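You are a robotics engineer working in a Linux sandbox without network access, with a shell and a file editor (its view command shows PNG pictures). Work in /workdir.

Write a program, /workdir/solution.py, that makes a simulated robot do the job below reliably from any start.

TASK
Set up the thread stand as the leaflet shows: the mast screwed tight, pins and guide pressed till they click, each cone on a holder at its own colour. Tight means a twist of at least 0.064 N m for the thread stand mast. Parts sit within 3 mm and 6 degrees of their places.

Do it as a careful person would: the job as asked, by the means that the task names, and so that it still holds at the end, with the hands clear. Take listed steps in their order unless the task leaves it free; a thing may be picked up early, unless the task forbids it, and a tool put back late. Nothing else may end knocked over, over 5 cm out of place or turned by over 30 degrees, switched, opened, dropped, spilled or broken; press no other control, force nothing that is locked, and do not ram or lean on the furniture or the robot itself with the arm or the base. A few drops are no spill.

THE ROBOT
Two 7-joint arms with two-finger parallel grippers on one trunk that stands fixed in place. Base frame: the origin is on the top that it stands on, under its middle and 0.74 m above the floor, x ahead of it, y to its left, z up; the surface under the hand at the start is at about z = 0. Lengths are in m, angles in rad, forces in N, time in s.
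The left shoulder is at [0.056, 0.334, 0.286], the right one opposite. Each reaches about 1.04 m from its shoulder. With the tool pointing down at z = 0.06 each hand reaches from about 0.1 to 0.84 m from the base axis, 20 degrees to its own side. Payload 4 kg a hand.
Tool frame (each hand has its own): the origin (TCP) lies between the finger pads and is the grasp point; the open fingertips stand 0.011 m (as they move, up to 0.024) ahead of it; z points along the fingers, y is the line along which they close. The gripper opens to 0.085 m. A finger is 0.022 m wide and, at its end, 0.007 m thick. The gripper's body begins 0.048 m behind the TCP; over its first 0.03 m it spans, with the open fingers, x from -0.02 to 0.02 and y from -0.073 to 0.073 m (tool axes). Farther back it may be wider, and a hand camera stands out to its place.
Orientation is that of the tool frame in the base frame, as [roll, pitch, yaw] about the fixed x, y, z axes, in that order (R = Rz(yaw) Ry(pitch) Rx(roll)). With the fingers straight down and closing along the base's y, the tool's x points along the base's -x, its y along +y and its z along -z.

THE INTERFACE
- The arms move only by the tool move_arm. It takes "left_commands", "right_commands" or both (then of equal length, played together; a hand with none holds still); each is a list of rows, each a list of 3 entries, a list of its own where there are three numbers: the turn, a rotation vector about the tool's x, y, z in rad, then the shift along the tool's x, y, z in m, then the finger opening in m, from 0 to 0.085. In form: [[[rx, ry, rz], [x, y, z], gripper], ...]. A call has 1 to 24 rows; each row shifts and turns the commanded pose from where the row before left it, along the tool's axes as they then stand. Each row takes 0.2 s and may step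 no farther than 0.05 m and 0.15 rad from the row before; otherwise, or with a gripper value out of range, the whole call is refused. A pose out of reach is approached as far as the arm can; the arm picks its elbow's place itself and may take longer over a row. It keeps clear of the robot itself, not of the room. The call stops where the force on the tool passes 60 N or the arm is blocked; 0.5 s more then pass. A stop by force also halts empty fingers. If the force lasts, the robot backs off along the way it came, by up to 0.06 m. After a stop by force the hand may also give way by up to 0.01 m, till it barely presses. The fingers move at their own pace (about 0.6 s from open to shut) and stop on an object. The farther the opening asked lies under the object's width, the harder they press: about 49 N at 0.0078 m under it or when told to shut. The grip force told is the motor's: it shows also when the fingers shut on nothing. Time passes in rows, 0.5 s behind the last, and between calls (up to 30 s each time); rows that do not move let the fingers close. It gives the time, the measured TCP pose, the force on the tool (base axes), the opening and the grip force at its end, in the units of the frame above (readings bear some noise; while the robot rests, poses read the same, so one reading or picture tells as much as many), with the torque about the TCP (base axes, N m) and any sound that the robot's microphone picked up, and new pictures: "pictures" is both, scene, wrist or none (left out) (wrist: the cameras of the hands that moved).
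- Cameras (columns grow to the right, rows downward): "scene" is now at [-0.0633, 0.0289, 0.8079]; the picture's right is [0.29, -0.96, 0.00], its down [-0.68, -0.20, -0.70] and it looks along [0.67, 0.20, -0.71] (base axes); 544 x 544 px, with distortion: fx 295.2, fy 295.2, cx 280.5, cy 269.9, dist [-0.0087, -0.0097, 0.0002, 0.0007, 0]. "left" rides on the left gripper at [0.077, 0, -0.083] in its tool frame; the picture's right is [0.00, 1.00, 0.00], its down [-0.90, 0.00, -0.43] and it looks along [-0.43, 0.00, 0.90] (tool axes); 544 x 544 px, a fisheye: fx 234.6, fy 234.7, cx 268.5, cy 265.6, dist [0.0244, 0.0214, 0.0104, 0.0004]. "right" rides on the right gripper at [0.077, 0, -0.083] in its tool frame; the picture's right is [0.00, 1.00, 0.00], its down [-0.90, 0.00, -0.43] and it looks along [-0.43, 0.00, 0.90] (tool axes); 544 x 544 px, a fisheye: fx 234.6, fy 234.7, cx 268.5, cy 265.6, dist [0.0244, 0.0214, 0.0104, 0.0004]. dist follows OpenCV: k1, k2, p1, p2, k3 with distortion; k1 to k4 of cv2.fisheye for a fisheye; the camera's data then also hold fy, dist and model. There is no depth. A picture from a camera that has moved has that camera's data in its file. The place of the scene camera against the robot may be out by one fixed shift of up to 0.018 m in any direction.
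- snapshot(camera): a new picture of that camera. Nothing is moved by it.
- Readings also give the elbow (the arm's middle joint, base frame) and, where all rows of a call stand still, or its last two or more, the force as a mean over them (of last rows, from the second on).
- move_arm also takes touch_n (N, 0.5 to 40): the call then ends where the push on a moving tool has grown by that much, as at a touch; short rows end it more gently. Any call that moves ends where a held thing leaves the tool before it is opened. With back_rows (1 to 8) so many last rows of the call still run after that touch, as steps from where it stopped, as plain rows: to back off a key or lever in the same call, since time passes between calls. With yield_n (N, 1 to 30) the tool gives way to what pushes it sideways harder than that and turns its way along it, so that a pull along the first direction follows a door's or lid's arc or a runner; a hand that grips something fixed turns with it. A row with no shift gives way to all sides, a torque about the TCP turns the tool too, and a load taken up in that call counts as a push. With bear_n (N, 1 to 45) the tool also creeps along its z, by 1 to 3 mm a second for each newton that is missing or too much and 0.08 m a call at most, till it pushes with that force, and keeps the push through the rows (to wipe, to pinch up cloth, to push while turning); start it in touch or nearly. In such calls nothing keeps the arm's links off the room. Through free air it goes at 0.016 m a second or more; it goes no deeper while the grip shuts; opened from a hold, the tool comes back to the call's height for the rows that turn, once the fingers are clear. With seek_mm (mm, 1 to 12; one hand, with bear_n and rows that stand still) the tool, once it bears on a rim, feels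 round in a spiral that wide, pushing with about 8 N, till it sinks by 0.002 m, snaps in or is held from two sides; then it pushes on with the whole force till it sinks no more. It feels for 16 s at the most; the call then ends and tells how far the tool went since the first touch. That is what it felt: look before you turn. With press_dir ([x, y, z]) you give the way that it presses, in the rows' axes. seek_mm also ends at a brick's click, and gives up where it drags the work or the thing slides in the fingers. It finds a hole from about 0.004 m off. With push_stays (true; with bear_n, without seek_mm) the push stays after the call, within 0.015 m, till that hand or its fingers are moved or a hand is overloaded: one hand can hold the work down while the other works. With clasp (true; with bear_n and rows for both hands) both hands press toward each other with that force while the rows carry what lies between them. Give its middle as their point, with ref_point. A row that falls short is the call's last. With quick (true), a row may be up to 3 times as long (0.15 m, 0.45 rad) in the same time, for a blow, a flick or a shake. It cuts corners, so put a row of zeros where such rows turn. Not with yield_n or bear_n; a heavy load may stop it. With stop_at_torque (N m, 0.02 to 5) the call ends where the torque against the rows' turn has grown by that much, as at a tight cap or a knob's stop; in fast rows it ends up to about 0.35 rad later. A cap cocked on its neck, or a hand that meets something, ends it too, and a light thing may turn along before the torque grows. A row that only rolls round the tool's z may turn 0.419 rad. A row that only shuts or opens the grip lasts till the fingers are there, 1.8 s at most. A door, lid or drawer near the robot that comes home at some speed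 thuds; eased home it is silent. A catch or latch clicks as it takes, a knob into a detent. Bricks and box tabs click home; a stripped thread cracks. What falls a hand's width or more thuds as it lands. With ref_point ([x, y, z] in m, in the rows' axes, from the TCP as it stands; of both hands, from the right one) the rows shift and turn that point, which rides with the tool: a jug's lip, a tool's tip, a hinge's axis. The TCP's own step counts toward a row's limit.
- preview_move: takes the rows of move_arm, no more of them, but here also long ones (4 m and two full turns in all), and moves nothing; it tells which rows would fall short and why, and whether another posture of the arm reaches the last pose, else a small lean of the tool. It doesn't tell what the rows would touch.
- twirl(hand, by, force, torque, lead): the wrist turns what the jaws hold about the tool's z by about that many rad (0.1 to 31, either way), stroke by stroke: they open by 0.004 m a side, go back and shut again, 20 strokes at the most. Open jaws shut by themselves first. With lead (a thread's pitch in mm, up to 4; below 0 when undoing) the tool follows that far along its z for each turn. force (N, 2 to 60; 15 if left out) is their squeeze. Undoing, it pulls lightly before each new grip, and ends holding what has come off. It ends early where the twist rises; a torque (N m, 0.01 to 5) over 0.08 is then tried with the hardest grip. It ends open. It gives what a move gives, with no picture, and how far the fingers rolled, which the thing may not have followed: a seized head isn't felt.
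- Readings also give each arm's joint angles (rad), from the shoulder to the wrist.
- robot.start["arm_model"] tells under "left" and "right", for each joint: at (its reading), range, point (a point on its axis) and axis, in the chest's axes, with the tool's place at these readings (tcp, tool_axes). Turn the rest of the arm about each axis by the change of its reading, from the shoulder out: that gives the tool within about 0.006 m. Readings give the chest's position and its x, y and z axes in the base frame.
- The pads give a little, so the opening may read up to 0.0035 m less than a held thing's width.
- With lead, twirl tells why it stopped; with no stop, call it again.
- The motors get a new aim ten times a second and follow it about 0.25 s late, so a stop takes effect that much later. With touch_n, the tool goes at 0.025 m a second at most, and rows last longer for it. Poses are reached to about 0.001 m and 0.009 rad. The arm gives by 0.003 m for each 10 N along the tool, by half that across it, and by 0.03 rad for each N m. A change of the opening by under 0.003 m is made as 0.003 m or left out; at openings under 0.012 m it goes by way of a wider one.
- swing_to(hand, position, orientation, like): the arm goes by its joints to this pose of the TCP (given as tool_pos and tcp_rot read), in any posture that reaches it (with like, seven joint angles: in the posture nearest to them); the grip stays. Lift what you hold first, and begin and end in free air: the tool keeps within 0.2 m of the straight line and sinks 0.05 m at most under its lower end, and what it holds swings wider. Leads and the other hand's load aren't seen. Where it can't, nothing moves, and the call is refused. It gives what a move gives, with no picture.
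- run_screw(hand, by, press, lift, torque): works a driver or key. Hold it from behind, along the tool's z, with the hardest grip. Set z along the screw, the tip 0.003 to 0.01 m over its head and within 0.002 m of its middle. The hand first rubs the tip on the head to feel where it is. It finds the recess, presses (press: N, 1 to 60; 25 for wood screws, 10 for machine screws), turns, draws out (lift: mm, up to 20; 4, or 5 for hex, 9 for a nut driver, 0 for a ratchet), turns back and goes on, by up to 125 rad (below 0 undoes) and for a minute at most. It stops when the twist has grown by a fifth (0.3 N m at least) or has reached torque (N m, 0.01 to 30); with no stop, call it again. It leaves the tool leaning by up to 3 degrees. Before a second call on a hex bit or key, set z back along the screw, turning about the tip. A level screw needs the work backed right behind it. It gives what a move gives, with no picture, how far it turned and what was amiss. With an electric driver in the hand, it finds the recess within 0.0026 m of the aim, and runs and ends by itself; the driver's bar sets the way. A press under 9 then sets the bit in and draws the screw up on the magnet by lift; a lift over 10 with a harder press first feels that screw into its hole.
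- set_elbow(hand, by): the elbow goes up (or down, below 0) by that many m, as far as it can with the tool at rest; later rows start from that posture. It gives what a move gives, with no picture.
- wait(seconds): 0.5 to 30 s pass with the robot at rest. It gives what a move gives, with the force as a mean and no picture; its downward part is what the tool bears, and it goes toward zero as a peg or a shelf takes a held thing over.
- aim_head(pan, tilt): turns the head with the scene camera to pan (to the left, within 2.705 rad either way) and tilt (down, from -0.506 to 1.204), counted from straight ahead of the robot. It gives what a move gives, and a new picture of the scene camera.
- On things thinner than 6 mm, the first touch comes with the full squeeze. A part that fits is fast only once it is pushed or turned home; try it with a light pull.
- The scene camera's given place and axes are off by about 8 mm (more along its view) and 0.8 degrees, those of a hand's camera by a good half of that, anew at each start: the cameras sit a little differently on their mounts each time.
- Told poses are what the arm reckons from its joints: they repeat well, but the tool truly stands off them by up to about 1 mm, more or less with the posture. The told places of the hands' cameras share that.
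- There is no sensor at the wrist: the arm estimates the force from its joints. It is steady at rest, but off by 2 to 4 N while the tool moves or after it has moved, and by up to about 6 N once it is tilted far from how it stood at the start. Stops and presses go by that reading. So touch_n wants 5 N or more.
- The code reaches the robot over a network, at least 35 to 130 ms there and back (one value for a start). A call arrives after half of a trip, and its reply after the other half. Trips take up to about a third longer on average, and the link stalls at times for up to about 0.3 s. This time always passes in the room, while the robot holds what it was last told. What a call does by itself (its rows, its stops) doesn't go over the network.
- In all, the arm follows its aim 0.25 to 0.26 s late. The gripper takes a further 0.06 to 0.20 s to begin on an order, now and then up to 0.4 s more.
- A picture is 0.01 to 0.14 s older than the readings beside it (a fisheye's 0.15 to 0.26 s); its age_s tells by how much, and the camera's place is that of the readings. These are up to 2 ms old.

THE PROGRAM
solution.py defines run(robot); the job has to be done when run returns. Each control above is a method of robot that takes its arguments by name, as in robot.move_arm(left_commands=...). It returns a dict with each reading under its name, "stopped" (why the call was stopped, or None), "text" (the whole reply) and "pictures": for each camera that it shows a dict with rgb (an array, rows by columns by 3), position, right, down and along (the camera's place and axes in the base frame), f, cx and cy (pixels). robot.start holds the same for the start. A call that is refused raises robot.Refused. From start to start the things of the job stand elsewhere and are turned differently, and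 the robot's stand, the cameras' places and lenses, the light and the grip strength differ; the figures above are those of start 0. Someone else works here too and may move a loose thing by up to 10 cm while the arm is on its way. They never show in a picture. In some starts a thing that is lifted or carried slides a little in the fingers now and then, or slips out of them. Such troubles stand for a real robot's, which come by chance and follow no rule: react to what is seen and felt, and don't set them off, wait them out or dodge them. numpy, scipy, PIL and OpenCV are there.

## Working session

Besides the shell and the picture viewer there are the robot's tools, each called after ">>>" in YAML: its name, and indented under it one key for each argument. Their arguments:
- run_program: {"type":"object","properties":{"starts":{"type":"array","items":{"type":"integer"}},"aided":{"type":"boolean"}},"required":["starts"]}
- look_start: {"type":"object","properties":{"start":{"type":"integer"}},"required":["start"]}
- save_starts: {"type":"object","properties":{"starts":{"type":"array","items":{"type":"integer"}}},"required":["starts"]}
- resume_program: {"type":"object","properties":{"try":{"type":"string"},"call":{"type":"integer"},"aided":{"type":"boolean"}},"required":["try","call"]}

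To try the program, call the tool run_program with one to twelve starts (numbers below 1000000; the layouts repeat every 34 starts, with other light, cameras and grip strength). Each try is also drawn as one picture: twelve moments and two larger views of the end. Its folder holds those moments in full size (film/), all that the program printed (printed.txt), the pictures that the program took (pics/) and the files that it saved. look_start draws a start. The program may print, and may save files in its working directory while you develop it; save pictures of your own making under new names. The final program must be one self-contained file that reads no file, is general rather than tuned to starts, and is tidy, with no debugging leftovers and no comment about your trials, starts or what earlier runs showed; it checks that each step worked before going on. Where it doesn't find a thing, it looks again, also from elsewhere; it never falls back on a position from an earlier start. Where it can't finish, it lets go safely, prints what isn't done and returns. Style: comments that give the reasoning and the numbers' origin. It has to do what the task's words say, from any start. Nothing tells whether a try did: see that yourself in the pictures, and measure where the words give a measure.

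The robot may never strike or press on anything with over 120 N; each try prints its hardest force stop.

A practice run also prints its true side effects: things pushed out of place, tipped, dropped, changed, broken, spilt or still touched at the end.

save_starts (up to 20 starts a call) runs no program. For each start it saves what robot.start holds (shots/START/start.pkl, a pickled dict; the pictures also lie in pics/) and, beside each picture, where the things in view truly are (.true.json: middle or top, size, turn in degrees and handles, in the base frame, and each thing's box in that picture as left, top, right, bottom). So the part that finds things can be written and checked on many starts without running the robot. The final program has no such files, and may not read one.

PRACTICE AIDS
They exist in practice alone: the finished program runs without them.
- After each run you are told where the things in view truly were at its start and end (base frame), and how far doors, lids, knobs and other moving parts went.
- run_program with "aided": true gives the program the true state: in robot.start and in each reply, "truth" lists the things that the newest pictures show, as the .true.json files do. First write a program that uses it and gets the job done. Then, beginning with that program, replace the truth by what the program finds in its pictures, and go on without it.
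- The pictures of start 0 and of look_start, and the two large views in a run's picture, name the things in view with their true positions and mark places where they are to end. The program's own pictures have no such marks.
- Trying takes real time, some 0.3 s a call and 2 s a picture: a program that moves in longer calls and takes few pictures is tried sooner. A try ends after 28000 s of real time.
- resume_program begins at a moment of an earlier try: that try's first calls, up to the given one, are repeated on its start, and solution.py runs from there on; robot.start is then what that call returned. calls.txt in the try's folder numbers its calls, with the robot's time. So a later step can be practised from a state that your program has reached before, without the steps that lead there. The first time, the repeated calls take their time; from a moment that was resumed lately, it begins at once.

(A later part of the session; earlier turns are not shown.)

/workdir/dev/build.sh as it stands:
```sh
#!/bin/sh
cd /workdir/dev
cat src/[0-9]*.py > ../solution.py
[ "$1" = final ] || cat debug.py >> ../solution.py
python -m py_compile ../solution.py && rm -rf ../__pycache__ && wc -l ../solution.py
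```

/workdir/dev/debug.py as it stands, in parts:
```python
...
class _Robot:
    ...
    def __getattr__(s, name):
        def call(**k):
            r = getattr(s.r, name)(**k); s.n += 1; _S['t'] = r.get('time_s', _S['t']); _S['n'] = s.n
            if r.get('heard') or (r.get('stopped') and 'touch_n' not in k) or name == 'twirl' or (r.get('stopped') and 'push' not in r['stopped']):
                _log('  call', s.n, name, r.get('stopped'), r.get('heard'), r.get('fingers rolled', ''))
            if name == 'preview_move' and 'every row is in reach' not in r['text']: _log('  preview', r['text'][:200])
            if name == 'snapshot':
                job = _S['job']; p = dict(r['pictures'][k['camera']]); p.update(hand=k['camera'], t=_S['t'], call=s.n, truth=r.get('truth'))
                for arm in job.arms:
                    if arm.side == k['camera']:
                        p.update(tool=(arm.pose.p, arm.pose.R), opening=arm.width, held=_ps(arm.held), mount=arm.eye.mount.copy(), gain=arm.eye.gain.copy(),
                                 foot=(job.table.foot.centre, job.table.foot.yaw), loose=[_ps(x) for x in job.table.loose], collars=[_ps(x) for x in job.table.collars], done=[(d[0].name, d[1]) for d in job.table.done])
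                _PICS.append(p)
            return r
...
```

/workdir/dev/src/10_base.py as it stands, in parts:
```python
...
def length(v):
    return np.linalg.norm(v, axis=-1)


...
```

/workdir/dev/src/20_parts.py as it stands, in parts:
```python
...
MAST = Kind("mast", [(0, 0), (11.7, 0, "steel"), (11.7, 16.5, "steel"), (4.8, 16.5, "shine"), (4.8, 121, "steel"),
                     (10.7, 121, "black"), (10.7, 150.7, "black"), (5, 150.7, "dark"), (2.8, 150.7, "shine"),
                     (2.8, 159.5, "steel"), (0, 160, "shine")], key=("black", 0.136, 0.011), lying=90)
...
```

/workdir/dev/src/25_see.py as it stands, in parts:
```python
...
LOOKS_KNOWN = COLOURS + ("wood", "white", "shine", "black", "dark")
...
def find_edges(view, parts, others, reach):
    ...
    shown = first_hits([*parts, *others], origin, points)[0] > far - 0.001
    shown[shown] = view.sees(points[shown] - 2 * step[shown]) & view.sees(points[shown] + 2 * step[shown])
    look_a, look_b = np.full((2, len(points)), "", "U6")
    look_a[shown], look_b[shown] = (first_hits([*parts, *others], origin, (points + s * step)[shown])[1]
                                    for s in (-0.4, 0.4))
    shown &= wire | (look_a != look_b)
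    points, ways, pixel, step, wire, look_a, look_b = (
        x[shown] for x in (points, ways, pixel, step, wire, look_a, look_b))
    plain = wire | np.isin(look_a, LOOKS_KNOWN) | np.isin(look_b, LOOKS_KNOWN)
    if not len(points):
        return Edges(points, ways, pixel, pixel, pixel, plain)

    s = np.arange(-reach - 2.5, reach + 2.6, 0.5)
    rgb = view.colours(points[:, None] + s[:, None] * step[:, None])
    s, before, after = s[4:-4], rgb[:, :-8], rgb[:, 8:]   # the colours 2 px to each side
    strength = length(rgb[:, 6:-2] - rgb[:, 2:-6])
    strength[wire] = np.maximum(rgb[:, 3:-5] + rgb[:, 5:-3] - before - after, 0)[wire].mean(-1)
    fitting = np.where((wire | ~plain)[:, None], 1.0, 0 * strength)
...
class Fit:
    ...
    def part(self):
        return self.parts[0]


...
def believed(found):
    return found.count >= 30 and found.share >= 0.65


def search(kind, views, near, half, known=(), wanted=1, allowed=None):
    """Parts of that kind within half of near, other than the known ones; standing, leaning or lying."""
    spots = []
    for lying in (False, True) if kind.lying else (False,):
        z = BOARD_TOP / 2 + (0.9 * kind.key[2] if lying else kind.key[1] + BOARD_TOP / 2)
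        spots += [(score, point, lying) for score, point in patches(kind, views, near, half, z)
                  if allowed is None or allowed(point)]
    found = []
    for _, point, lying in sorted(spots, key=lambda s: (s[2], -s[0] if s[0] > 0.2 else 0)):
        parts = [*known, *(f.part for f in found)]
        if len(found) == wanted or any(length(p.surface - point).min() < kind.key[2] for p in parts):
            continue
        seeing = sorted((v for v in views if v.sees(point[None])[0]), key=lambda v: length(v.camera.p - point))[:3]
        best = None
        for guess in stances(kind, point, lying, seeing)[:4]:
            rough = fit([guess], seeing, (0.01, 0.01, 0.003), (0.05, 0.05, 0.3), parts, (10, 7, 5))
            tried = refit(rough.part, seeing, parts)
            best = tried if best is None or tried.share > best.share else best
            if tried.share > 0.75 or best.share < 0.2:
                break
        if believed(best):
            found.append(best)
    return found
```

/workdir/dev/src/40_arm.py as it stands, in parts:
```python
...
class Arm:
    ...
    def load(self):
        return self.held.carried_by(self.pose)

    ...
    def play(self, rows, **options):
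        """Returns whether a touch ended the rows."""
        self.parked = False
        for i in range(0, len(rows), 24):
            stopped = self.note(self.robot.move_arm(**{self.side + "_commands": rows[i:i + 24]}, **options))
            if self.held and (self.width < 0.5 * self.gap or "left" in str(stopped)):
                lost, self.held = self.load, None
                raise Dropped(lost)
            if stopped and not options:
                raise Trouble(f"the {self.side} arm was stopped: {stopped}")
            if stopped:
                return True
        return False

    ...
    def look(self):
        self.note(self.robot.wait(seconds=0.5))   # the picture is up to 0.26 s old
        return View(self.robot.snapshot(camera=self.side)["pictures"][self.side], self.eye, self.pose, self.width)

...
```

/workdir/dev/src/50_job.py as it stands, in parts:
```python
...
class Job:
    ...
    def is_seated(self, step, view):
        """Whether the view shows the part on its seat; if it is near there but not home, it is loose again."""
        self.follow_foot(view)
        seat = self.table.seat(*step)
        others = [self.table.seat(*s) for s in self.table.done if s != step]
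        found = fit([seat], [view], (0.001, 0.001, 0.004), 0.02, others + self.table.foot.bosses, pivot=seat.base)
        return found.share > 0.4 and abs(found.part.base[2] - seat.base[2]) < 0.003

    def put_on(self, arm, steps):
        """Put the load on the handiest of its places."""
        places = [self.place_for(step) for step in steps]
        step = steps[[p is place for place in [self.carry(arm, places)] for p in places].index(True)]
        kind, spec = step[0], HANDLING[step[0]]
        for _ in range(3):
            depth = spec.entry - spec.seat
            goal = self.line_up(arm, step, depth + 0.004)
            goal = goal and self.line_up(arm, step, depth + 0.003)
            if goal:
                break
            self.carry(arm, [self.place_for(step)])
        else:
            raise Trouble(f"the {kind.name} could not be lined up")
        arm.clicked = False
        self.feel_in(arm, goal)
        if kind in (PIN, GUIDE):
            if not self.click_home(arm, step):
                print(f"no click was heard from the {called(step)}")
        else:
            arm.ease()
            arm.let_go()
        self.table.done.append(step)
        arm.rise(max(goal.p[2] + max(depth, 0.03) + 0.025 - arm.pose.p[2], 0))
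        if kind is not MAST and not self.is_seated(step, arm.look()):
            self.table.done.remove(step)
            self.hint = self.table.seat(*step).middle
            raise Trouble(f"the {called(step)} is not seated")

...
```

View /workdir/dev/a.png

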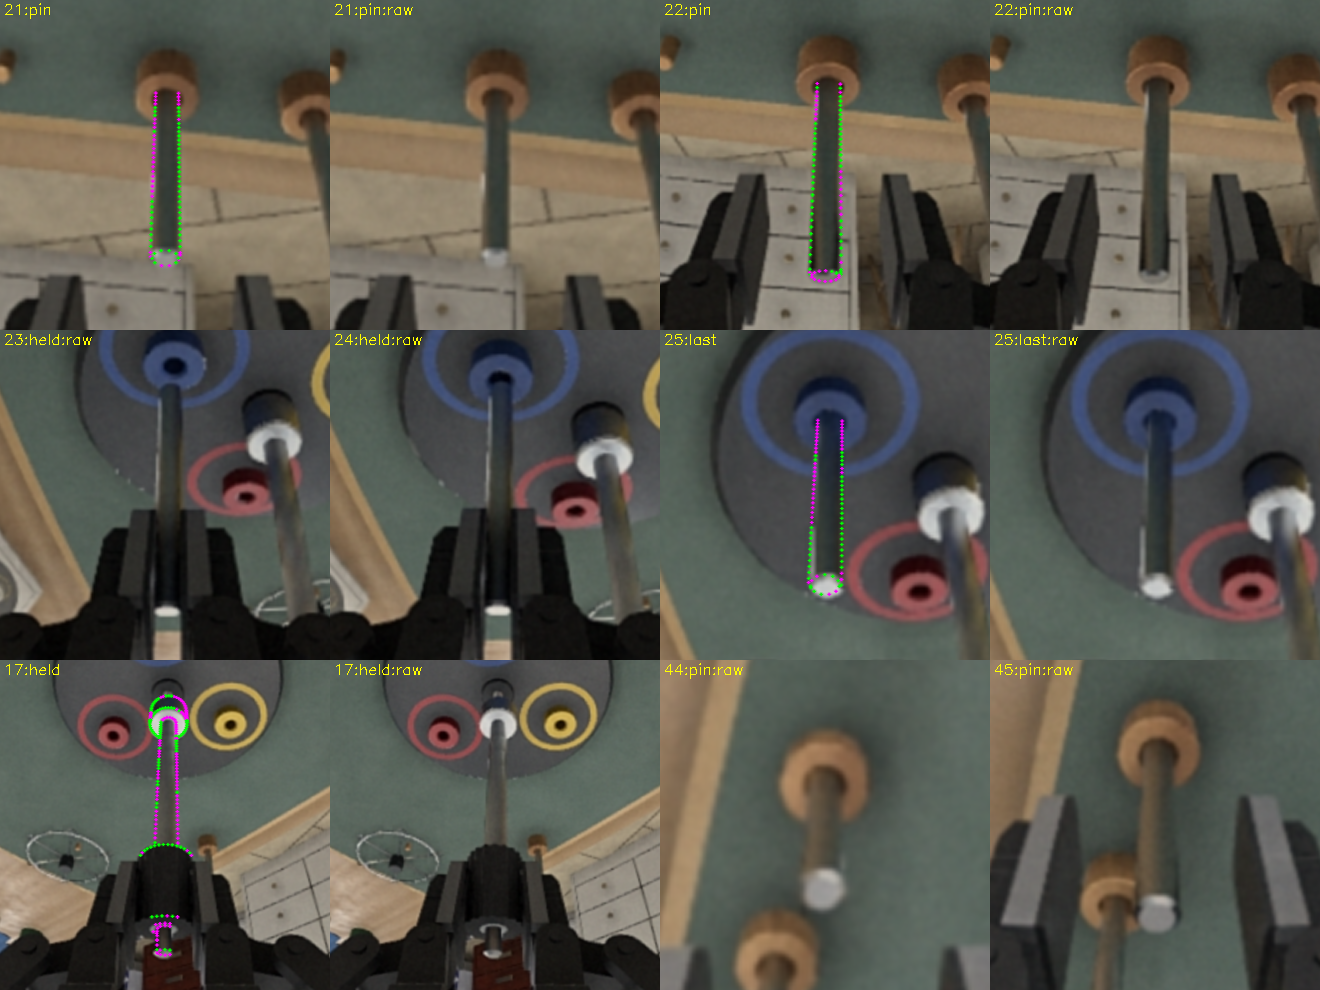

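```bash
cd /workdir/dev; python - <<'E'
def sub(p,a,b):
    s=open(p).read(); assert s.count(a)==1,(p,a,s.count(a)); open(p,'w').write(s.replace(a,b))
sub('src/40_arm.py','''(self.width < 0.5 * self.gap or "left" in str(stopped))''','''self.width < 0.5 * self.gap''')
sub('src/25_see.py','''    plain = wire | np.isin(look_a, LOOKS_KNOWN) | np.isin(look_b, LOOKS_KNOWN)
''','''    mirrored = (look_a == "steel") | (look_b == "steel")   # steel takes on the colour of what it adjoins
    plain = wire | (look_a == "shine") | (look_b == "shine")
    plain |= (np.isin(look_a, LOOKS_KNOWN) | np.isin(look_b, LOOKS_KNOWN)) & ~mirrored
''')
sub('src/25_see.py','''        if believed(best):
''','''        if believed(best) and all(length(p.middle - best.part.middle) > 0.015 for p in parts):
''')
sub('src/50_job.py','''        if kind is not MAST and not self.is_seated(step, arm.look()):''','''        if kind is not MAST and not self.is_seated(step, arm.look()) and not arm.clicked:''')
sub('debug.py','''(r.get('stopped') and 'push' not in r['stopped'])''','''(r.get('stopped') and 'as much as was asked' not in r['stopped'])''')
E
./build.sh; cat t3.py | head -30; python t3.py 2>&1 | tail -60
```

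```text
1722 ../solution.py
from mods import *
ims=[]; inst=[]
for s in (2,29,15,10):
    for h in ('left','right'):
        V,foot,T=data16(s,h); t=time.time()
        b,sc=spot_board(V,foot.centre); tb=[t for t in T if 'board' in t['name']][0]
        print(s,h,'board',np.round((b.centre-tb['centre'])[:2]*1000),round(np.degrees(np.arctan2(b.along[1],b.along[0]))),tb['yaw'],'%.2f %.1fs'%(sc,time.time()-t))
        known=foot.bosses
        for kind,n in [(c,1) for c in CONES.values()]+[(HOLDER,3),(COLLAR,3),(GUIDE,1),(MAST,1)]:
            t=time.time(); F=search(kind,V,b.centre,.44,known,n,lambda p:b.outside(p)<(.15 if kind is not COLLAR else -.015))
            print('  ',kind.name,'%.1fs'%(time.time()-t),*['| %.2f %d %s'%(f.share,f.count,vs_truth(f.part,T)) for f in F])
            known=known+[f.part for f in F]
        inst.append((s,h,[(p.kind.name,p.base,p.axis) for p in known]))
pickle.dump(inst,open('inst.pkl','wb'))
   holder 0.7s | 0.90 183 [ 1.4 -0.3  0.2] tilt 0/0 | 0.98 206 [ 1.1 -0.3  0.2] tilt 0/0 | 0.97 221 [ 2.1 -0.2  0.2] tilt 0/0
   collar 0.6s | 0.77 110 [  1.3  -0.6 -34.8] tilt 0/0 | 0.82 99 [  2.2  -1.3 -34.8] tilt 0/0 | 0.82 71 [  3.3  -1.1 -34.8] tilt 0/0
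   guide 0.6s | 0.87 360 [ 1.5 -1.3  0. ] tilt 0/0
   mast 0.2s | 0.94 33 [ 3.3 -1.4  0. ] tilt 0/0
2 right board [-1.  1.] 135 135.0 0.71 0.2s
   blue cone 0.4s | 0.80 367 [-1.2  0.9  0. ] tilt 0/0
   red cone 0.4s | 0.93 484 [-0.9  0.5  0. ] tilt 0/0
   yellow cone 0.4s | 0.79 140 [-1.1  0.5 -0.4] tilt 97/95
   holder 0.7s | 1.00 157 [-1.6  0.7  0.2] tilt 0/0 | 0.94 290 [-0.9  1.2  0.2] tilt 0/0 | 0.90 215 [-1.9  1.   0.2] tilt 0/0
   collar 1.0s | 0.71 126 [ -1.7   1.1 -34.8] tilt 0/0 | 0.76 113 [ -1.2   0.9 -34.8] tilt 0/0 | 0.80 81 [ -0.6   1.6 -34.9] tilt 0/0
   guide 0.7s | 0.85 372 [-1.2  1.1  0. ] tilt 0/0
   mast 0.4s | 0.87 248 [-1.2  1.8  0. ] tilt 0/0
29 left board [-1. -0.] 134 134.0 0.70 0.1s
   blue cone 0.4s | 0.84 332 [-0.8 -0.5  0. ] tilt 0/0
   red cone 0.4s | 0.93 467 [-0.6 -0.8  1.5] tilt 0/0
   yellow cone 0.3s | 0.88 305 [-0.4  0.1  0. ] tilt 0/0
   holder 1.8s | 1.00 210 [-1.3 -0.3  0.2] tilt 0/0 | 0.96 270 [-1.  -0.5  0.2] tilt 0/0 | 0.95 206 [-0.6 -0.4  0.2] tilt 0/0
   collar 0.6s | 0.84 101 [ -1.3  -1.2 -34.9] tilt 0/0 | 0.84 102 [ -0.5  -1.7 -34.9] tilt 0/0 | 0.84 77 [ -1.7  -1.5 -34.8] tilt 0/0
   guide 0.5s | 0.92 308 [-1.1 -1.1  0. ] tilt 0/0
   mast 0.3s | 0.97 32 [-2.  -1.2  0.8] tilt 1/0
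29 right board [-1.  1.] 134 134.0 0.69 0.2s
   blue cone 0.4s | 0.90 382 [-0.3  0.5  0. ] tilt 0/0
   red cone 0.4s | 0.89 493 [-0.5  0.5  0. ] tilt 0/0
   yellow cone 0.4s | 0.88 303 [-0.2  1.1  0. ] tilt 0/0
   holder 1.2s | 0.93 219 [-1.2  0.9  0.2] tilt 0/0 | 0.93 287 [-0.9  0.8  0.2] tilt 0/0 | 0.95 219 [-0.5  1.   0.2] tilt 0/0
   collar 1.6s | 0.73 128 [ -0.3  -0.3 -34.9] tilt 0/0 | 0.78 72 [ -0.9   0.  -35.4] tilt 9/0 | 0.75 118 [ -0.9   0.2 -34.9] tilt 0/0
   guide 0.7s | 0.85 345 [-1.   0.4  0. ] tilt 0/0
   mast 0.4s | 0.89 247 [-1.   0.2  0. ] tilt 0/0
15 left board [ 0. -0.] 0 180.0 0.71 0.1s
   blue cone 0.4s | 0.91 351 [0.1 0.3 0. ] tilt 0/0
   red cone 0.4s | 0.94 392 [-0.3  0.8  0. ] tilt 0/0
   yellow cone 0.3s | 0.94 244 [0.3 1.2 1.1] tilt 16/16
   holder 2.4s | 0.92 207 [1.3 0.2 2.6] tilt 19/20 | 1.00 268 [-0.  -0.1  0.2] tilt 0/0 | 0.92 196 [0.1 1.8 0.2] tilt 0/0
   collar 0.6s | 0.80 116 [ -0.    0.  -34.9] tilt 0/0 | 0.80 120 [ -0.2  -0.4 -34.9] tilt 0/0 | 0.76 93 [ -0.1  -0.4 -34.8] tilt 0/0
   guide 0.6s | 0.90 376 [ 0.2 -0.3  0. ] tilt 0/0
   mast 0.4s | 0.92 143 [-0.2 -1.2 -0. ] tilt 0/0
15 right board [-0. -1.] 0 180.0 0.71 0.1s
   blue cone 0.3s | 0.88 320 [-0.2 -1.4 -0. ] tilt 0/0
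   red cone 0.3s | 0.93 407 [-0.7 -0.6  0. ] tilt 0/0
   yellow cone 0.2s | 0.91 224 [-0.  -0.8  0.8] tilt 16/16
   holder 2.6s | 0.96 215 [ 0.  -0.9  0.8] tilt 19/20 | 1.00 285 [-0.9 -1.2  0.2] tilt 0/0 | 0.92 222 [-0.2 -0.4  0.2] tilt 0/0
   collar 0.5s | 0.78 122 [ -1.1  -0.9 -34.8] tilt 0/0 | 0.84 103 [ -1.3  -0.5 -34.8] tilt 0/0 | 0.75 77 [ -1.1  -0.6 -34.8] tilt 0/0
   guide 0.5s | 0.91 337 [-0.2 -0.8  0. ] tilt 0/0
   mast 9.4s
10 left board [-0. -0.] 90 90.0 0.72 0.1s
   blue cone 0.3s | 0.91 334 [-0.8 -0.3 -0. ] tilt 0/0
   red cone 0.3s | 0.90 398 [-0.5 -0.3 -0. ] tilt 0/0
   yellow cone 0.2s | 0.97 265 [-0.4 -0.1  0. ] tilt 0/0
   holder 1.7s | 0.90 222 [ 0.1 -1.   0.6] tilt 18/18 | 0.94 225 [-1.  -1.1  1.8] tilt 18/19 | 0.93 218 [-0.1 -0.1  0.2] tilt 0/0
   collar 0.6s | 0.78 116 [ -0.   -0.4 -34.8] tilt 0/0 | 0.76 82 [  0.2  -0.7 -34.8] tilt 0/0 | 0.78 104 [ -0.1  -0.6 -34.8] tilt 0/0
   guide 0.6s | 0.93 379 [-0.1 -0.6  0. ] tilt 0/0
   mast 0.2s | 0.98 56 [ 0.3 -0.4 -0. ] tilt 0/0
10 right board [ 2. -0.] 90 90.0 0.70 0.1s
   blue cone 0.3s | 0.85 163 [ 1.5 -0.   0. ] tilt 0/0
   red cone 0.3s | 0.95 154 [ 1.9  0.2 -0. ] tilt 0/0
   yellow cone 0.3s | 0.81 68 [2.1 0.7 0. ] tilt 0/0
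   holder 6.2s | 0.84 195 [ 1.4 -0.2  1.9] tilt 19/19 | 0.86 184 [ 1.5 -1.   1.8] tilt 18/18
   collar 0.6s | 0.79 102 [  2.2  -0.6 -34.8] tilt 0/0 | 0.78 120 [  1.9  -0.  -34.8] tilt 0/0 | 0.80 115 [  2.1  -0.2 -34.8] tilt 0/0
   guide 0.5s | 0.88 358 [ 2.  -0.7  0. ] tilt 0/0
   mast 0.3s | 0.91 169 [ 2.2 -0.6 -0. ] tilt 0/0
```

>>> run_program:
  starts: [0,20,2,10]
  aided: true

```text
start 0: the program ran to its end; ended at 2447 s after 992 calls; force stops 0; side effects: none; picture: runs/019_start0/film.png
truly, at the start (base frame, m): thread stand foot middle [0.469, 0.041, 0.023], turned 156.0 degrees; cone holder middle [0.523, 0.225, 0.027], turned -39.0 degrees; red thread cone middle [0.407, 0.212, 0.048], turned 135.0 degrees; cone holder middle [0.449, 0.281, 0.027], turned 135.0 degrees; yellow thread cone middle [0.3, 0.281, 0.048], turned -49.0 degrees; cone holder middle [0.429, 0.374, 0.024], turned 74.0 degrees; blue thread cone middle [0.32, 0.188, 0.048], turned 135.0 degrees; thread stand mast middle [0.77, -0.032, 0.089], turned 135.0 degrees; spool pin middle [0.653, 0.084, 0.052], turned 135.0 degrees; spool pin middle [0.691, 0.047, 0.052], turned 135.0 degrees; spool pin middle [0.728, 0.009, 0.052], turned 135.0 degrees; thread guide middle [0.687, -0.086, 0.018], turned -109.0 degrees; thread stand leaflet middle [0.275, -0.161, 0.133], turned 138.0 degrees; thread stand project board middle [0.49, 0.062, 0.013], turned 135.0 degrees
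truly, at the end (base frame, m): thread stand foot middle [0.469, 0.041, 0.023], turned 156.0 degrees; cone holder middle [0.524, 0.225, 0.027], turned -39.0 degrees; red thread cone middle [0.407, 0.212, 0.048], turned 135.0 degrees; cone holder middle [0.449, 0.282, 0.027], turned 135.0 degrees; yellow thread cone middle [0.3, 0.281, 0.048], turned -49.0 degrees; cone holder middle [0.43, 0.374, 0.024], turned 74.0 degrees; blue thread cone middle [0.32, 0.188, 0.048], turned 135.0 degrees; thread stand mast middle [0.469, 0.041, 0.105], turned 142.0 degrees; spool pin middle [0.653, 0.084, 0.052], turned 135.0 degrees; spool pin middle [0.479, -0.035, 0.024], turned 24.0 degrees; spool pin middle [0.417, 0.036, 0.063], turned 33.0 degrees; thread guide middle [0.687, -0.086, 0.018], turned -109.0 degrees
truly, parts that move: blue gift box right front ear turns from 90 (shut) to 0 (open) degrees: -0 at the start, -0 to -0 on the way, -0 at the end; blue gift box right side turns from 90 (shut) to 0 (open) degrees: -0 at the start, -0 to -0 on the way, -0 at the end; blue gift box right back ear turns from 90 (shut) to 0 (open) degrees: 0 at the start, 0 to 0 on the way, 0 at the end
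no click was heard from the pin at red
the pin at red is not seated; trying again
a pin was not found; trying again
a pin was not found; trying again
a pin was not found; trying again
a pin was not found; trying again
a pin was not found; trying again
a pin was not found; trying again
a pin was not found; trying again
a pin was not found; trying again
giving up: too many goes at one step
not done: pin at red, pin at yellow, holder at blue, holder at red, holder at yellow, blue cone, red cone, yellow cone, guide

start 20: the program ran to its end; ended at 2553 s after 1041 calls; force stops 0; side effects: none; picture: runs/019_start20/film.png
truly, at the start (base frame, m): thread stand foot middle [0.44, -0.086, 0.023], turned 85.0 degrees; cone holder middle [0.619, 0.015, 0.027], turned 106.0 degrees; red thread cone middle [0.507, 0.057, 0.048], turned 93.0 degrees; cone holder middle [0.646, 0.131, 0.027], turned 167.0 degrees; yellow thread cone middle [0.543, 0.209, 0.048], turned 90.0 degrees; cone holder middle [0.628, 0.241, 0.027], turned 170.0 degrees; blue thread cone middle [0.44, 0.189, 0.048], turned 62.0 degrees; thread stand mast middle [0.623, -0.306, 0.089], turned 90.0 degrees; spool pin middle [0.624, -0.141, 0.052], turned 90.0 degrees; spool pin middle [0.624, -0.194, 0.052], turned 90.0 degrees; spool pin middle [0.624, -0.247, 0.052], turned 90.0 degrees; thread guide middle [0.522, -0.251, 0.018], turned 90.0 degrees; thread stand project board middle [0.494, -0.041, 0.013], turned 90.0 degrees; thread stand leaflet middle [0.161, -0.024, 0.133], turned 90.0 degrees
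truly, at the end (base frame, m): thread stand foot middle [0.44, -0.086, 0.023], turned 85.0 degrees; cone holder middle [0.619, 0.015, 0.027], turned 106.0 degrees; red thread cone middle [0.507, 0.057, 0.048], turned 93.0 degrees; cone holder middle [0.646, 0.131, 0.027], turned 167.0 degrees; yellow thread cone middle [0.543, 0.209, 0.048], turned 90.0 degrees; cone holder middle [0.628, 0.241, 0.027], turned 170.0 degrees; blue thread cone middle [0.44, 0.189, 0.048], turned 62.0 degrees; thread stand mast middle [0.44, -0.086, 0.105], turned -106.0 degrees; spool pin middle [0.418, -0.165, 0.024], turned -14.0 degrees; spool pin middle [0.411, -0.129, 0.063], turned 23.0 degrees; spool pin middle [0.418, -0.04, 0.063], turned -94.0 degrees; thread guide middle [0.522, -0.251, 0.018], turned 90.0 degrees; blue gift box right back ear middle [0.38, -0.682, 0.002], turned to 0.0 degrees (shut 90.0, open 0.0); blue gift box right lid wing middle [0.291, -0.693, 0.002], turned to 0.0 degrees (shut 90.0, open 0.0); cologne carton middle [0.49, -0.595, 0.012], turned 176.0 degrees; blue gift box right side middle [0.47, -0.682, 0.002], turned to -0.0 degrees (shut 90.0, open 0.0)
truly, parts that move: blue gift box right back ear turns from 90 (shut) to 0 (open) degrees: 0 at the start, 0 to 0 on the way, 0 at the end; blue gift box right lid wing turns from 90 (shut) to 0 (open) degrees: 0 at the start, 0 to 0 on the way, 0 at the end; blue gift box right side turns from 90 (shut) to 0 (open) degrees: -0 at the start, -0 to -0 on the way, -0 at the end; blue gift box right front ear turns from 90 (shut) to 0 (open) degrees: -0 at the start, -0 to -0 on the way, -0 at the end
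no click was heard from the pin at red
the pin at red is not seated; trying again
a pin was not found; trying again
a pin was not found; trying again
a pin was not found; trying again
a pin was not found; trying again
a pin was not found; trying again
a pin was not found; trying again
the pin is out of reach; trying again
the pin is out of reach; trying again
the pin is out of reach; trying again
the pin is out of reach; trying again
the pin is out of reach; trying again
the pin is out of reach; trying again
the pin is out of reach; trying again
the pin is out of reach; trying again
the pin is out of reach; trying again
giving up: too many goes at one step
not done: pin at yellow, holder at blue, holder at red, holder at yellow, blue cone, red cone, yellow cone, guide

start 2: the program ran to its end; ended at 2475 s after 905 calls; force stops 0; side effects: none; picture: runs/019_start2/film.png
truly, at the start (base frame, m): thread stand foot middle [0.488, -0.007, 0.023], turned 135.0 degrees; cone holder middle [0.503, 0.157, 0.027], turned 135.0 degrees; red thread cone middle [0.392, 0.086, 0.048], turned -161.0 degrees; cone holder middle [0.448, 0.213, 0.027], turned 135.0 degrees; yellow thread cone middle [0.258, 0.278, 0.02], turned 46.0 degrees; cone holder middle [0.377, 0.305, 0.027], turned 150.0 degrees; blue thread cone middle [0.318, 0.12, 0.048], turned 135.0 degrees; thread stand mast middle [0.767, -0.103, 0.089], turned 135.0 degrees; spool pin middle [0.651, 0.014, 0.052], turned 135.0 degrees; spool pin middle [0.688, -0.023, 0.052], turned 135.0 degrees; spool pin middle [0.725, -0.061, 0.052], turned 135.0 degrees; thread guide middle [0.619, -0.131, 0.018], turned -121.0 degrees; thread stand leaflet middle [0.279, -0.201, 0.133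], turned 133.0 degrees; thread stand project board middle [0.488, -0.007, 0.013], turned 135.0 degrees
truly, at the end (base frame, m): thread stand foot middle [0.488, -0.007, 0.023], turned 135.0 degrees; cone holder middle [0.503, 0.157, 0.027], turned 135.0 degrees; red thread cone middle [0.392, 0.086, 0.048], turned -161.0 degrees; cone holder middle [0.448, 0.213, 0.027], turned 135.0 degrees; yellow thread cone middle [0.258, 0.278, 0.02], turned 46.0 degrees; cone holder middle [0.377, 0.305, 0.027], turned 150.0 degrees; blue thread cone middle [0.318, 0.12, 0.048], turned 135.0 degrees; thread stand mast middle [0.488, -0.007, 0.105], turned 140.0 degrees; spool pin middle [0.651, 0.014, 0.052], turned 135.0 degrees; spool pin middle [0.688, -0.023, 0.052], turned 135.0 degrees; spool pin middle [0.725, -0.061, 0.052], turned 135.0 degrees; thread guide middle [0.619, -0.131, 0.018], turned -121.0 degrees
truly, parts that move: blue gift box right front ear turns from 90 (shut) to 0 (open) degrees: -0 at the start, -0 to -0 on the way, -0 at the end; blue gift box right side turns from 90 (shut) to 0 (open) degrees: -0 at the start, -0 to -0 on the way, -0 at the end; blue gift box right back ear turns from 90 (shut) to 0 (open) degrees: 0 at the start, 0 to 0 on the way, 0 at the end
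a pin was not found; trying again
a pin was not found; trying again
a pin was not found; trying again
a pin was not found; trying again
a pin was not found; trying again
a pin was not found; trying again
a pin was not found; trying again
a pin was not found; trying again
giving up: too many goes at one step
not done: pin at blue, pin at red, pin at yellow, holder at blue, holder at red, holder at yellow, blue cone, red cone, yellow cone, guide

start 10: the program ran to its end; ended at 1976 s after 831 calls; force stops 0; side effects: none; picture: runs/019_start10/film.png
truly, at the start (base frame, m): thread stand foot middle [0.555, -0.09, 0.023], turned 0.0 degrees; cone holder middle [0.764, -0.019, 0.025], turned -62.0 degrees; red thread cone middle [0.638, 0.115, 0.048], turned 90.0 degrees; cone holder middle [0.765, 0.092, 0.025], turned -75.0 degrees; yellow thread cone middle [0.638, 0.2, 0.048], turned 90.0 degrees; cone holder middle [0.705, 0.229, 0.027], turned 162.0 degrees; blue thread cone middle [0.56, 0.16, 0.048], turned 90.0 degrees; thread stand mast middle [0.72, -0.315, 0.089], turned 90.0 degrees; spool pin middle [0.72, -0.15, 0.052], turned 90.0 degrees; spool pin middle [0.72, -0.203, 0.052], turned 90.0 degrees; spool pin middle [0.72, -0.256, 0.052], turned 90.0 degrees; thread guide middle [0.618, -0.26, 0.018], turned 90.0 degrees; thread stand leaflet middle [0.269, -0.075, 0.133], turned 98.0 degrees; thread stand project board middle [0.59, -0.05, 0.013], turned 90.0 degrees; cologne carton middle [0.59, -0.595, 0.012], turned 176.0 degrees
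truly, at the end (base frame, m): thread stand foot middle [0.555, -0.09, 0.023], turned -1.0 degrees; cone holder middle [0.764, -0.019, 0.025], turned -62.0 degrees; red thread cone middle [0.638, 0.115, 0.048], turned 90.0 degrees; cone holder middle [0.765, 0.092, 0.025], turned -75.0 degrees; yellow thread cone middle [0.638, 0.2, 0.048], turned 90.0 degrees; cone holder middle [0.705, 0.229, 0.027], turned 162.0 degrees; blue thread cone middle [0.56, 0.16, 0.048], turned 90.0 degrees; thread stand mast middle [0.555, -0.09, 0.105], turned -47.0 degrees; spool pin middle [0.72, -0.15, 0.052], turned 90.0 degrees; spool pin middle [0.72, -0.203, 0.052], turned 90.0 degrees; spool pin middle [0.72, -0.256, 0.052], turned 90.0 degrees; thread guide middle [0.618, -0.26, 0.018], turned 90.0 degrees; blue gift box right lid wing middle [0.391, -0.693, 0.002], turned to 0.0 degrees (shut 90.0, open 0.0); gift box leaflet middle [0.142, -0.8, 0.133], turned 90.0 degrees; blue gift box right back ear middle [0.48, -0.682, 0.002], turned to 0.0 degrees (shut 90.0, open 0.0); blue gift box lid flap middle [0.313, -0.8, 0.002], turned to -0.0 degrees (shut 90.0, open 0.0)
truly, parts that move: blue gift box right lid wing turns from 90 (shut) to 0 (open) degrees: 0 at the start, 0 to 0 on the way, 0 at the end; blue gift box right back ear turns from 90 (shut) to 0 (open) degrees: 0 at the start, 0 to 0 on the way, 0 at the end; blue gift box lid flap turns from 90 (shut) to 0 (open) degrees: -0 at the start, -0 to -0 on the way, -0 at the end; blue gift box right front ear turns from 90 (shut) to 0 (open) degrees: -0 at the start, -0 to -0 on the way, -0 at the end; blue gift box right side turns from 90 (shut) to 0 (open) degrees: -0 at the start, -0 to -0 on the way, -0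 at the end
the pin is not where it was; trying again
a pin was not found; trying again
a pin was not found; trying again
a pin was not found; trying again
a pin was not found; trying again
a pin was not found; trying again
a pin was not found; trying again
a pin was not found; trying again
giving up: too many goes at one step
not done: pin at blue, pin at red, pin at yellow, holder at blue, holder at red, holder at yellow, blue cone, red cone, yellow cone, guide
```

```bash
cd /workdir/runs; for s in 0 20 2 10; do echo "=== $s"; grep -v "foot \|search pin$" 019_start$s/log.txt | cut -c1-210 | awk 'NR>2' | grep -v "search [bryhmg]" | head -52; tail -1 019_start$s/log.txt; done
```

```text
=== 0
  97.0 search collar | collar [691.5, 45.6, 17.1] tilt 0.0 0.81/94 | collar [728.9, 8.3, 17.1] tilt 0.0 0.91/75 | collar [653.7, 83.0, 17.1] tilt 0.0 0.77/88
 118.6 search collar | collar [728.9, 8.3, 17.1] tilt 0.0 0.80/84 | collar [691.4, 45.5, 17.1] tilt 0.0 0.77/103 | collar [654.4, 83.5, 15.1] tilt 1.6 0.80/106
 118.6 TAKE mast [770.8, -33.2, 89.0] tilt 0.0 call 90 pic 15 real 90
 129.5   locate ([0.2, -0.1, -0.0], 0.0) fit 0.86/144
 133.8   locate ([0.2, 0.0, 0.0], 0.0) fit 0.81/320
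 136.5   took right width 0.0215 slant 22 held [52.3, 0.0, 139.8] [-0.376 -0.    -0.926]
 146.4   load pic 17 moved [-0.2, -0.0, 0.2] 0.1 deg share 0.82 -> 0.83/101
 151.7   load pic 18 moved [0.0, 0.2, 0.1] 0.1 deg share 0.79 -> 0.82/101
 155.4   lower True at [470.1, 40.4, 30.0] push 1.1 click False
 233.8   call 130 twirl None None 16.057
 285.8   call 131 twirl the twist at the wrist rose to the torque asked for None 8.762
 296.8   call 132 twirl the twist at the wrist rose to the torque asked for None 0.017
 300.4   seated mast True 0.94/158 pic 20
 300.4 TAKE pin [728.9, 8.3, 51.5] tilt 0.0 call 136 pic 21 real 361
 309.6   locate ([-0.0, 0.1, -0.0], 0.2) fit 0.64/11
 317.2   locate ([-0.2, 0.2, 0.0], 0.1) fit 0.32/25
 323.8   took right width 0.0081 slant 22 held [25.4, -0.0, 77.1] [-0.376  0.    -0.927]
 342.6   load pic 23 moved [-0.6, 0.2, -0.1] 0.3 deg share 0.00 -> 0.00/0
 344.6   load pic 24 moved [-0.2, -0.0, -0.1] 0.1 deg share 0.00 -> 0.00/0
 355.4   lower True at [417.9, 35.1, 23.8] push -1.5 click False
 357.8   call 184 move_arm None snap 
 358.5   press 7.3 at [418.0, 35.1, 20.6] click True
 362.8   seated pin at blue True 0.75/12 pic 25
 362.8 TAKE pin [691.4, 45.5, 51.5] tilt 0.0 call 189 pic 26 real 450
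 386.4   locate ([-1.6, 1.3, -0.0], 0.0) fit 0.93/14
 395.6   locate ([-0.1, -0.1, -0.0], 0.1) fit 0.61/31
 402.4   took left width 0.0081 slant 8 held [-8.8, 0.0, 78.8] [ 0.132 -0.    -0.991]
 413.9   load pic 28 moved [-9.8, -0.8, -1.7] 7.8 deg share 0.00 -> 0.00/7
 421.6   load pic 29 moved [0.2, -0.0, 0.1] 0.1 deg share 0.25 -> 0.29/7
 426.9   load pic 30 moved [-3.0, 0.2, -2.4] 2.7 deg share 0.29 -> 0.14/7
 437.7   lower True at [497.8, -1.3, 32.4] push 0.7 click False
 445.5   lower True at [497.6, 0.5, 20.8] push 0.9 click False
 453.3   press 23.4 at [498.0, -2.5, 17.9] click False
 464.3   lower False at [497.2, -10.0, 119.7] push -0.6 click False
 464.3   press -0.6 at [497.2, -10.0, 119.7] click False
 466.3 ## no click was heard from the pin at red
 468.4   seated pin at red False 0.00/10 pic 31
 468.4 ## the pin at red is not seated; trying again
 694.8 ## a pin was not found; trying again
 946.1 ## a pin was not found; trying again
1200.1 ## a pin was not found; trying again
1435.7 ## a pin was not found; trying again
1680.1 ## a pin was not found; trying again
1919.9 ## a pin was not found; trying again
2173.2 ## a pin was not found; trying again
2425.4 ## a pin was not found; trying again
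2436.8 ## giving up: too many goes at one step
2447.2 ## not done: pin at red, pin at yellow, holder at blue, holder at red, holder at yellow, blue cone, red cone, yellow cone, guide
2447.2 END real 3272
2447.2 END real 3272
=== 20
 109.7 search collar | collar [623.5, -247.7, 17.2] tilt 0.0 0.78/83 | collar [623.5, -194.8, 17.2] tilt 0.0 0.79/100 | collar [623.7, -141.8, 17.2] tilt 0.0 0.84/99
 146.2 search collar | collar [623.7, -247.9, 17.2] tilt 0.0 0.76/91 | collar [623.7, -141.8, 17.2] tilt 0.0 0.84/99 | collar [623.5, -194.8, 17.2] tilt 0.0 0.79/100
 146.2 TAKE mast [623.7, -306.5, 89.0] tilt 0.0 call 100 pic 15 real 105
 168.2   locate ([-0.1, -0.3, -0.0], 0.0) fit 0.94/154
 176.8   locate ([-0.1, -0.1, 0.0], 0.0) fit 0.92/329
 180.7   took right width 0.0218 slant 0 held [0.6, -0.0, 146.7] [ 0.  0. -1.]
 197.6   load pic 17 moved [0.5, -0.9, 0.2] 0.3 deg share 0.44 -> 0.82/111
 200.6   load pic 18 moved [0.4, 0.0, 0.0] 0.1 deg share 0.76 -> 0.80/113
 212.1   lower True at [439.9, -86.0, 30.1] push 1.8 click False
 292.4   call 157 twirl None None 16.406
 344.2   call 158 twirl the twist at the wrist rose to the torque asked for None 8.762
 355.6   call 159 twirl the twist at the wrist rose to the torque asked for None 0.035
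 359.4   seated mast True 0.86/156 pic 20
 359.4 TAKE pin [623.7, -247.9, 51.5] tilt 0.0 call 163 pic 21 real 413
 372.1   locate ([0.1, 0.0, 0.0], 0.0) fit 0.86/14
 376.5   locate ([-0.1, 0.2, -0.0], 0.0) fit 0.86/28
 384.3   took right width 0.0082 slant 0 held [0.9, -0.0, 79.8] [-0.006  0.    -1.   ]
 402.0   load pic 23 moved [0.2, -0.5, 0.2] 0.3 deg share 0.00 -> 0.00/0
 407.6   load pic 24 moved [0.0, 0.0, 0.1] 0.0 deg share 0.00 -> 0.00/0
 419.0   lower True at [418.1, -40.0, 25.0] push 1.1 click False
 421.5   call 209 move_arm None snap 
 423.1   press 8.2 at [418.1, -40.1, 20.0] click True
 426.9   seated pin at blue True 0.86/14 pic 25
 426.9 TAKE pin [623.7, -141.8, 51.5] tilt 0.0 call 215 pic 26 real 523
 439.0   locate ([0.5, -0.1, 0.0], 0.0) fit 0.86/14
 447.5   locate ([0.0, -0.2, 0.0], 0.1) fit 0.75/28
 451.3   took right width 0.0082 slant 0 held [0.3, 0.0, 78.9] [ 0.002 -0.    -1.   ]
 462.3   load pic 28 moved [0.5, 0.6, 0.3] 0.3 deg share 0.00 -> 0.00/0
 468.0   load pic 29 moved [26.6, -0.2, 2.7] 21.5 deg share 0.00 -> 0.00/0
 481.2   load pic 30 moved [0.6, 0.3, 0.0] 0.3 deg share 0.00 -> 0.00/0
 486.9   load pic 31 moved [-1.4, 0.2, -0.1] 0.7 deg share 0.00 -> 0.00/0
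 499.3   lower False at [410.1, -128.8, 11.0] push -1.1 click False
 499.3   press -1.1 at [410.1, -128.8, 11.0] click False
 507.5   lower False at [412.2, -137.5, 118.6] push -1.2 click False
 507.5   press -1.2 at [412.2, -137.5, 118.6] click False
 509.4 ## no click was heard from the pin at red
 511.8   seated pin at red False 0.00/10 pic 32
 511.8 ## the pin at red is not seated; trying again
 789.6 ## a pin was not found; trying again
1072.2 ## a pin was not found; trying again
1351.4 ## a pin was not found; trying again
1629.7 ## a pin was not found; trying again
1912.3 ## a pin was not found; trying again
2204.6 ## a pin was not found; trying again
2456.5 search pin | pin [538.7, 225.7, 48.4] tilt 16.0 0.67/30
2456.5 TAKE pin [623.5, -194.8, 51.5] tilt 0.0 call 979 pic 143 real 3120
2471.8   locate ([0.5, 0.1, -0.0], 0.0) fit 0.93/14
2478.1   locate ([0.2, -0.1, -0.0], 0.1) fit 0.75/28
2481.0   took right width 0.0082 slant 0 held [0.7, 0.0, 78.9] [-0.003 -0.    -1.   ]
2494.3   load pic 145 moved [0.5, 0.6, 0.3] 0.4 deg share 0.00 -> 0.00/0
2500.0   load pic 146 moved [0.3, 0.2, 0.2] 0.2 deg share 0.00 -> 0.00/0
2507.8   lower True at [410.4, -130.0, 24.5] push -0.3 click False
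2553.1 END real 3260
=== 2
  98.8 search collar | collar [684.7, -22.1, 21.0] tilt 2.0 0.67/98 | collar [724.4, -58.8, 17.2] tilt 0.0 0.69/89
 130.6 search collar | collar [723.1, -58.9, 18.5] tilt 8.4 0.65/95
 130.6 TAKE mast [766.0, -100.5, 89.0] tilt 0.0 call 97 pic 15 real 103
 146.9   locate ([0.2, -0.5, -0.1], 0.2) fit 0.79/140
 151.0   locate ([-0.0, 0.1, 0.1], 0.0) fit 0.85/309
 153.7   took right width 0.0216 slant 22 held [51.2, 0.0, 140.5] [-0.371 -0.    -0.929]
 162.2   load pic 17 moved [-0.5, 0.4, 0.1] 0.2 deg share 0.69 -> 0.78/95
 167.4   load pic 18 moved [-0.4, 0.3, -0.2] 0.1 deg share 0.61 -> 0.85/93
 178.1   lower True at [487.1, -5.9, 30.7] push 0.9 click False
 258.9   call 148 twirl None None 15.882
 309.8   call 149 twirl the twist at the wrist rose to the torque asked for None 8.762
 320.9   call 150 twirl the twist at the wrist rose to the torque asked for None 0.035
 324.5   seated mast True 0.84/155 pic 20
 563.5 ## a pin was not found; trying again
 840.6 ## a pin was not found; trying again
1122.5 ## a pin was not found; trying again
1385.1 ## a pin was not found; trying again
1648.3 ## a pin was not found; trying again
1907.4 ## a pin was not found; trying again
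2179.7 ## a pin was not found; trying again
2455.6 ## a pin was not found; trying again
2464.8 ## giving up: too many goes at one step
2474.5 ## not done: pin at blue, pin at red, pin at yellow, holder at blue, holder at red, holder at yellow, blue cone, red cone, yellow cone, guide
2474.5 END real 3297
2474.5 END real 3297
=== 10
 104.6 search collar | collar [719.4, -149.5, 19.3] tilt 7.1 0.75/89 | collar [721.4, -203.0, 17.2] tilt 0.0 0.71/100 | collar [723.8, -257.2, 13.9] tilt 0.6 0.83/75
 142.8 search collar | collar [719.4, -149.5, 19.3] tilt 7.1 0.75/89 | collar [721.4, -203.0, 17.2] tilt 0.0 0.71/100 | collar [722.0, -256.1, 17.1] tilt 0.0 0.76/85
 142.8 TAKE mast [721.4, -315.0, 89.0] tilt 0.0 call 103 pic 15 real 106
 167.4   locate ([-0.5, -0.5, -0.0], 0.0) fit 0.79/171
 175.1   locate ([-0.0, 0.0, 0.0], 0.0) fit 0.75/371
 179.0   took right width 0.0219 slant 8 held [-19.7, 0.0, 147.3] [ 0.142 -0.    -0.99 ]
 192.4   load pic 17 moved [-0.9, -1.2, -0.6] 0.5 deg share 0.19 -> 0.64/134
 194.5   load pic 18 moved [0.3, 0.3, -0.3] 0.2 deg share 0.64 -> 0.73/135
 199.2   lower True at [556.4, -90.1, 30.9] push 4.4 click False
 278.5   call 158 twirl None None 15.882
 330.2   call 159 twirl the twist at the wrist rose to the torque asked for None 8.762
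 341.5   call 160 twirl the twist at the wrist rose to the torque asked for None 0.017
 345.0   seated mast True 0.86/168 pic 20
 345.0 TAKE pin [718.6, -148.9, 51.5] tilt 0.0 call 164 pic 21 real 381
 356.2   locate None fit 0.00/13
 356.2 ## the pin is not where it was; trying again
 579.9 ## a pin was not found; trying again
 825.7 ## a pin was not found; trying again
1045.4 ## a pin was not found; trying again
1276.5 ## a pin was not found; trying again
1493.8 ## a pin was not found; trying again
1733.1 ## a pin was not found; trying again
1960.6 ## a pin was not found; trying again
1967.1 ## giving up: too many goes at one step
1975.9 ## not done: pin at blue, pin at red, pin at yellow, holder at blue, holder at red, holder at yellow, blue cone, red cone, yellow cone, guide
1975.9 END real 2540
1975.9 END real 2540
```

```bash
cd /workdir/dev; cat > crop.py <<'E'
# crop.py cols size x0 y0 w RUN:idx ...
import sys,pickle,cv2,numpy as np
cols,size,x0,y0,w=map(int,sys.argv[1:6]); ims=[]; C={}
for a in sys.argv[6:]:
    r,ii=a.split(':')
    if r not in C: C[r]=pickle.load(open(f'/workdir/runs/{r}/pics.pkl','rb'))
    for i in ii.split(','):
        p=C[r][int(i)]; im=np.clip(p['rgb'][y0:y0+w,x0:x0+w]*p.get('gain',1),0,255).astype(np.uint8)[:,:,::-1]
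        im=cv2.resize(np.ascontiguousarray(im),(size,size),interpolation=cv2.INTER_CUBIC); cv2.putText(im,r[-7:]+':'+i,(3,14),0,.5,(0,255,255),1); ims.append(im)
while len(ims)%cols: ims.append(ims[0]*0)
cv2.imwrite('a.png',np.vstack([np.hstack(ims[i:i+cols]) for i in range(0,len(ims),cols)]))
E
python crop.py 4 400 178 180 180 019_start0:23,24,28,29 019_start20:23,24,28,29 019_start0:22,27 019_start20:22,27
```

```text
(no output)
```

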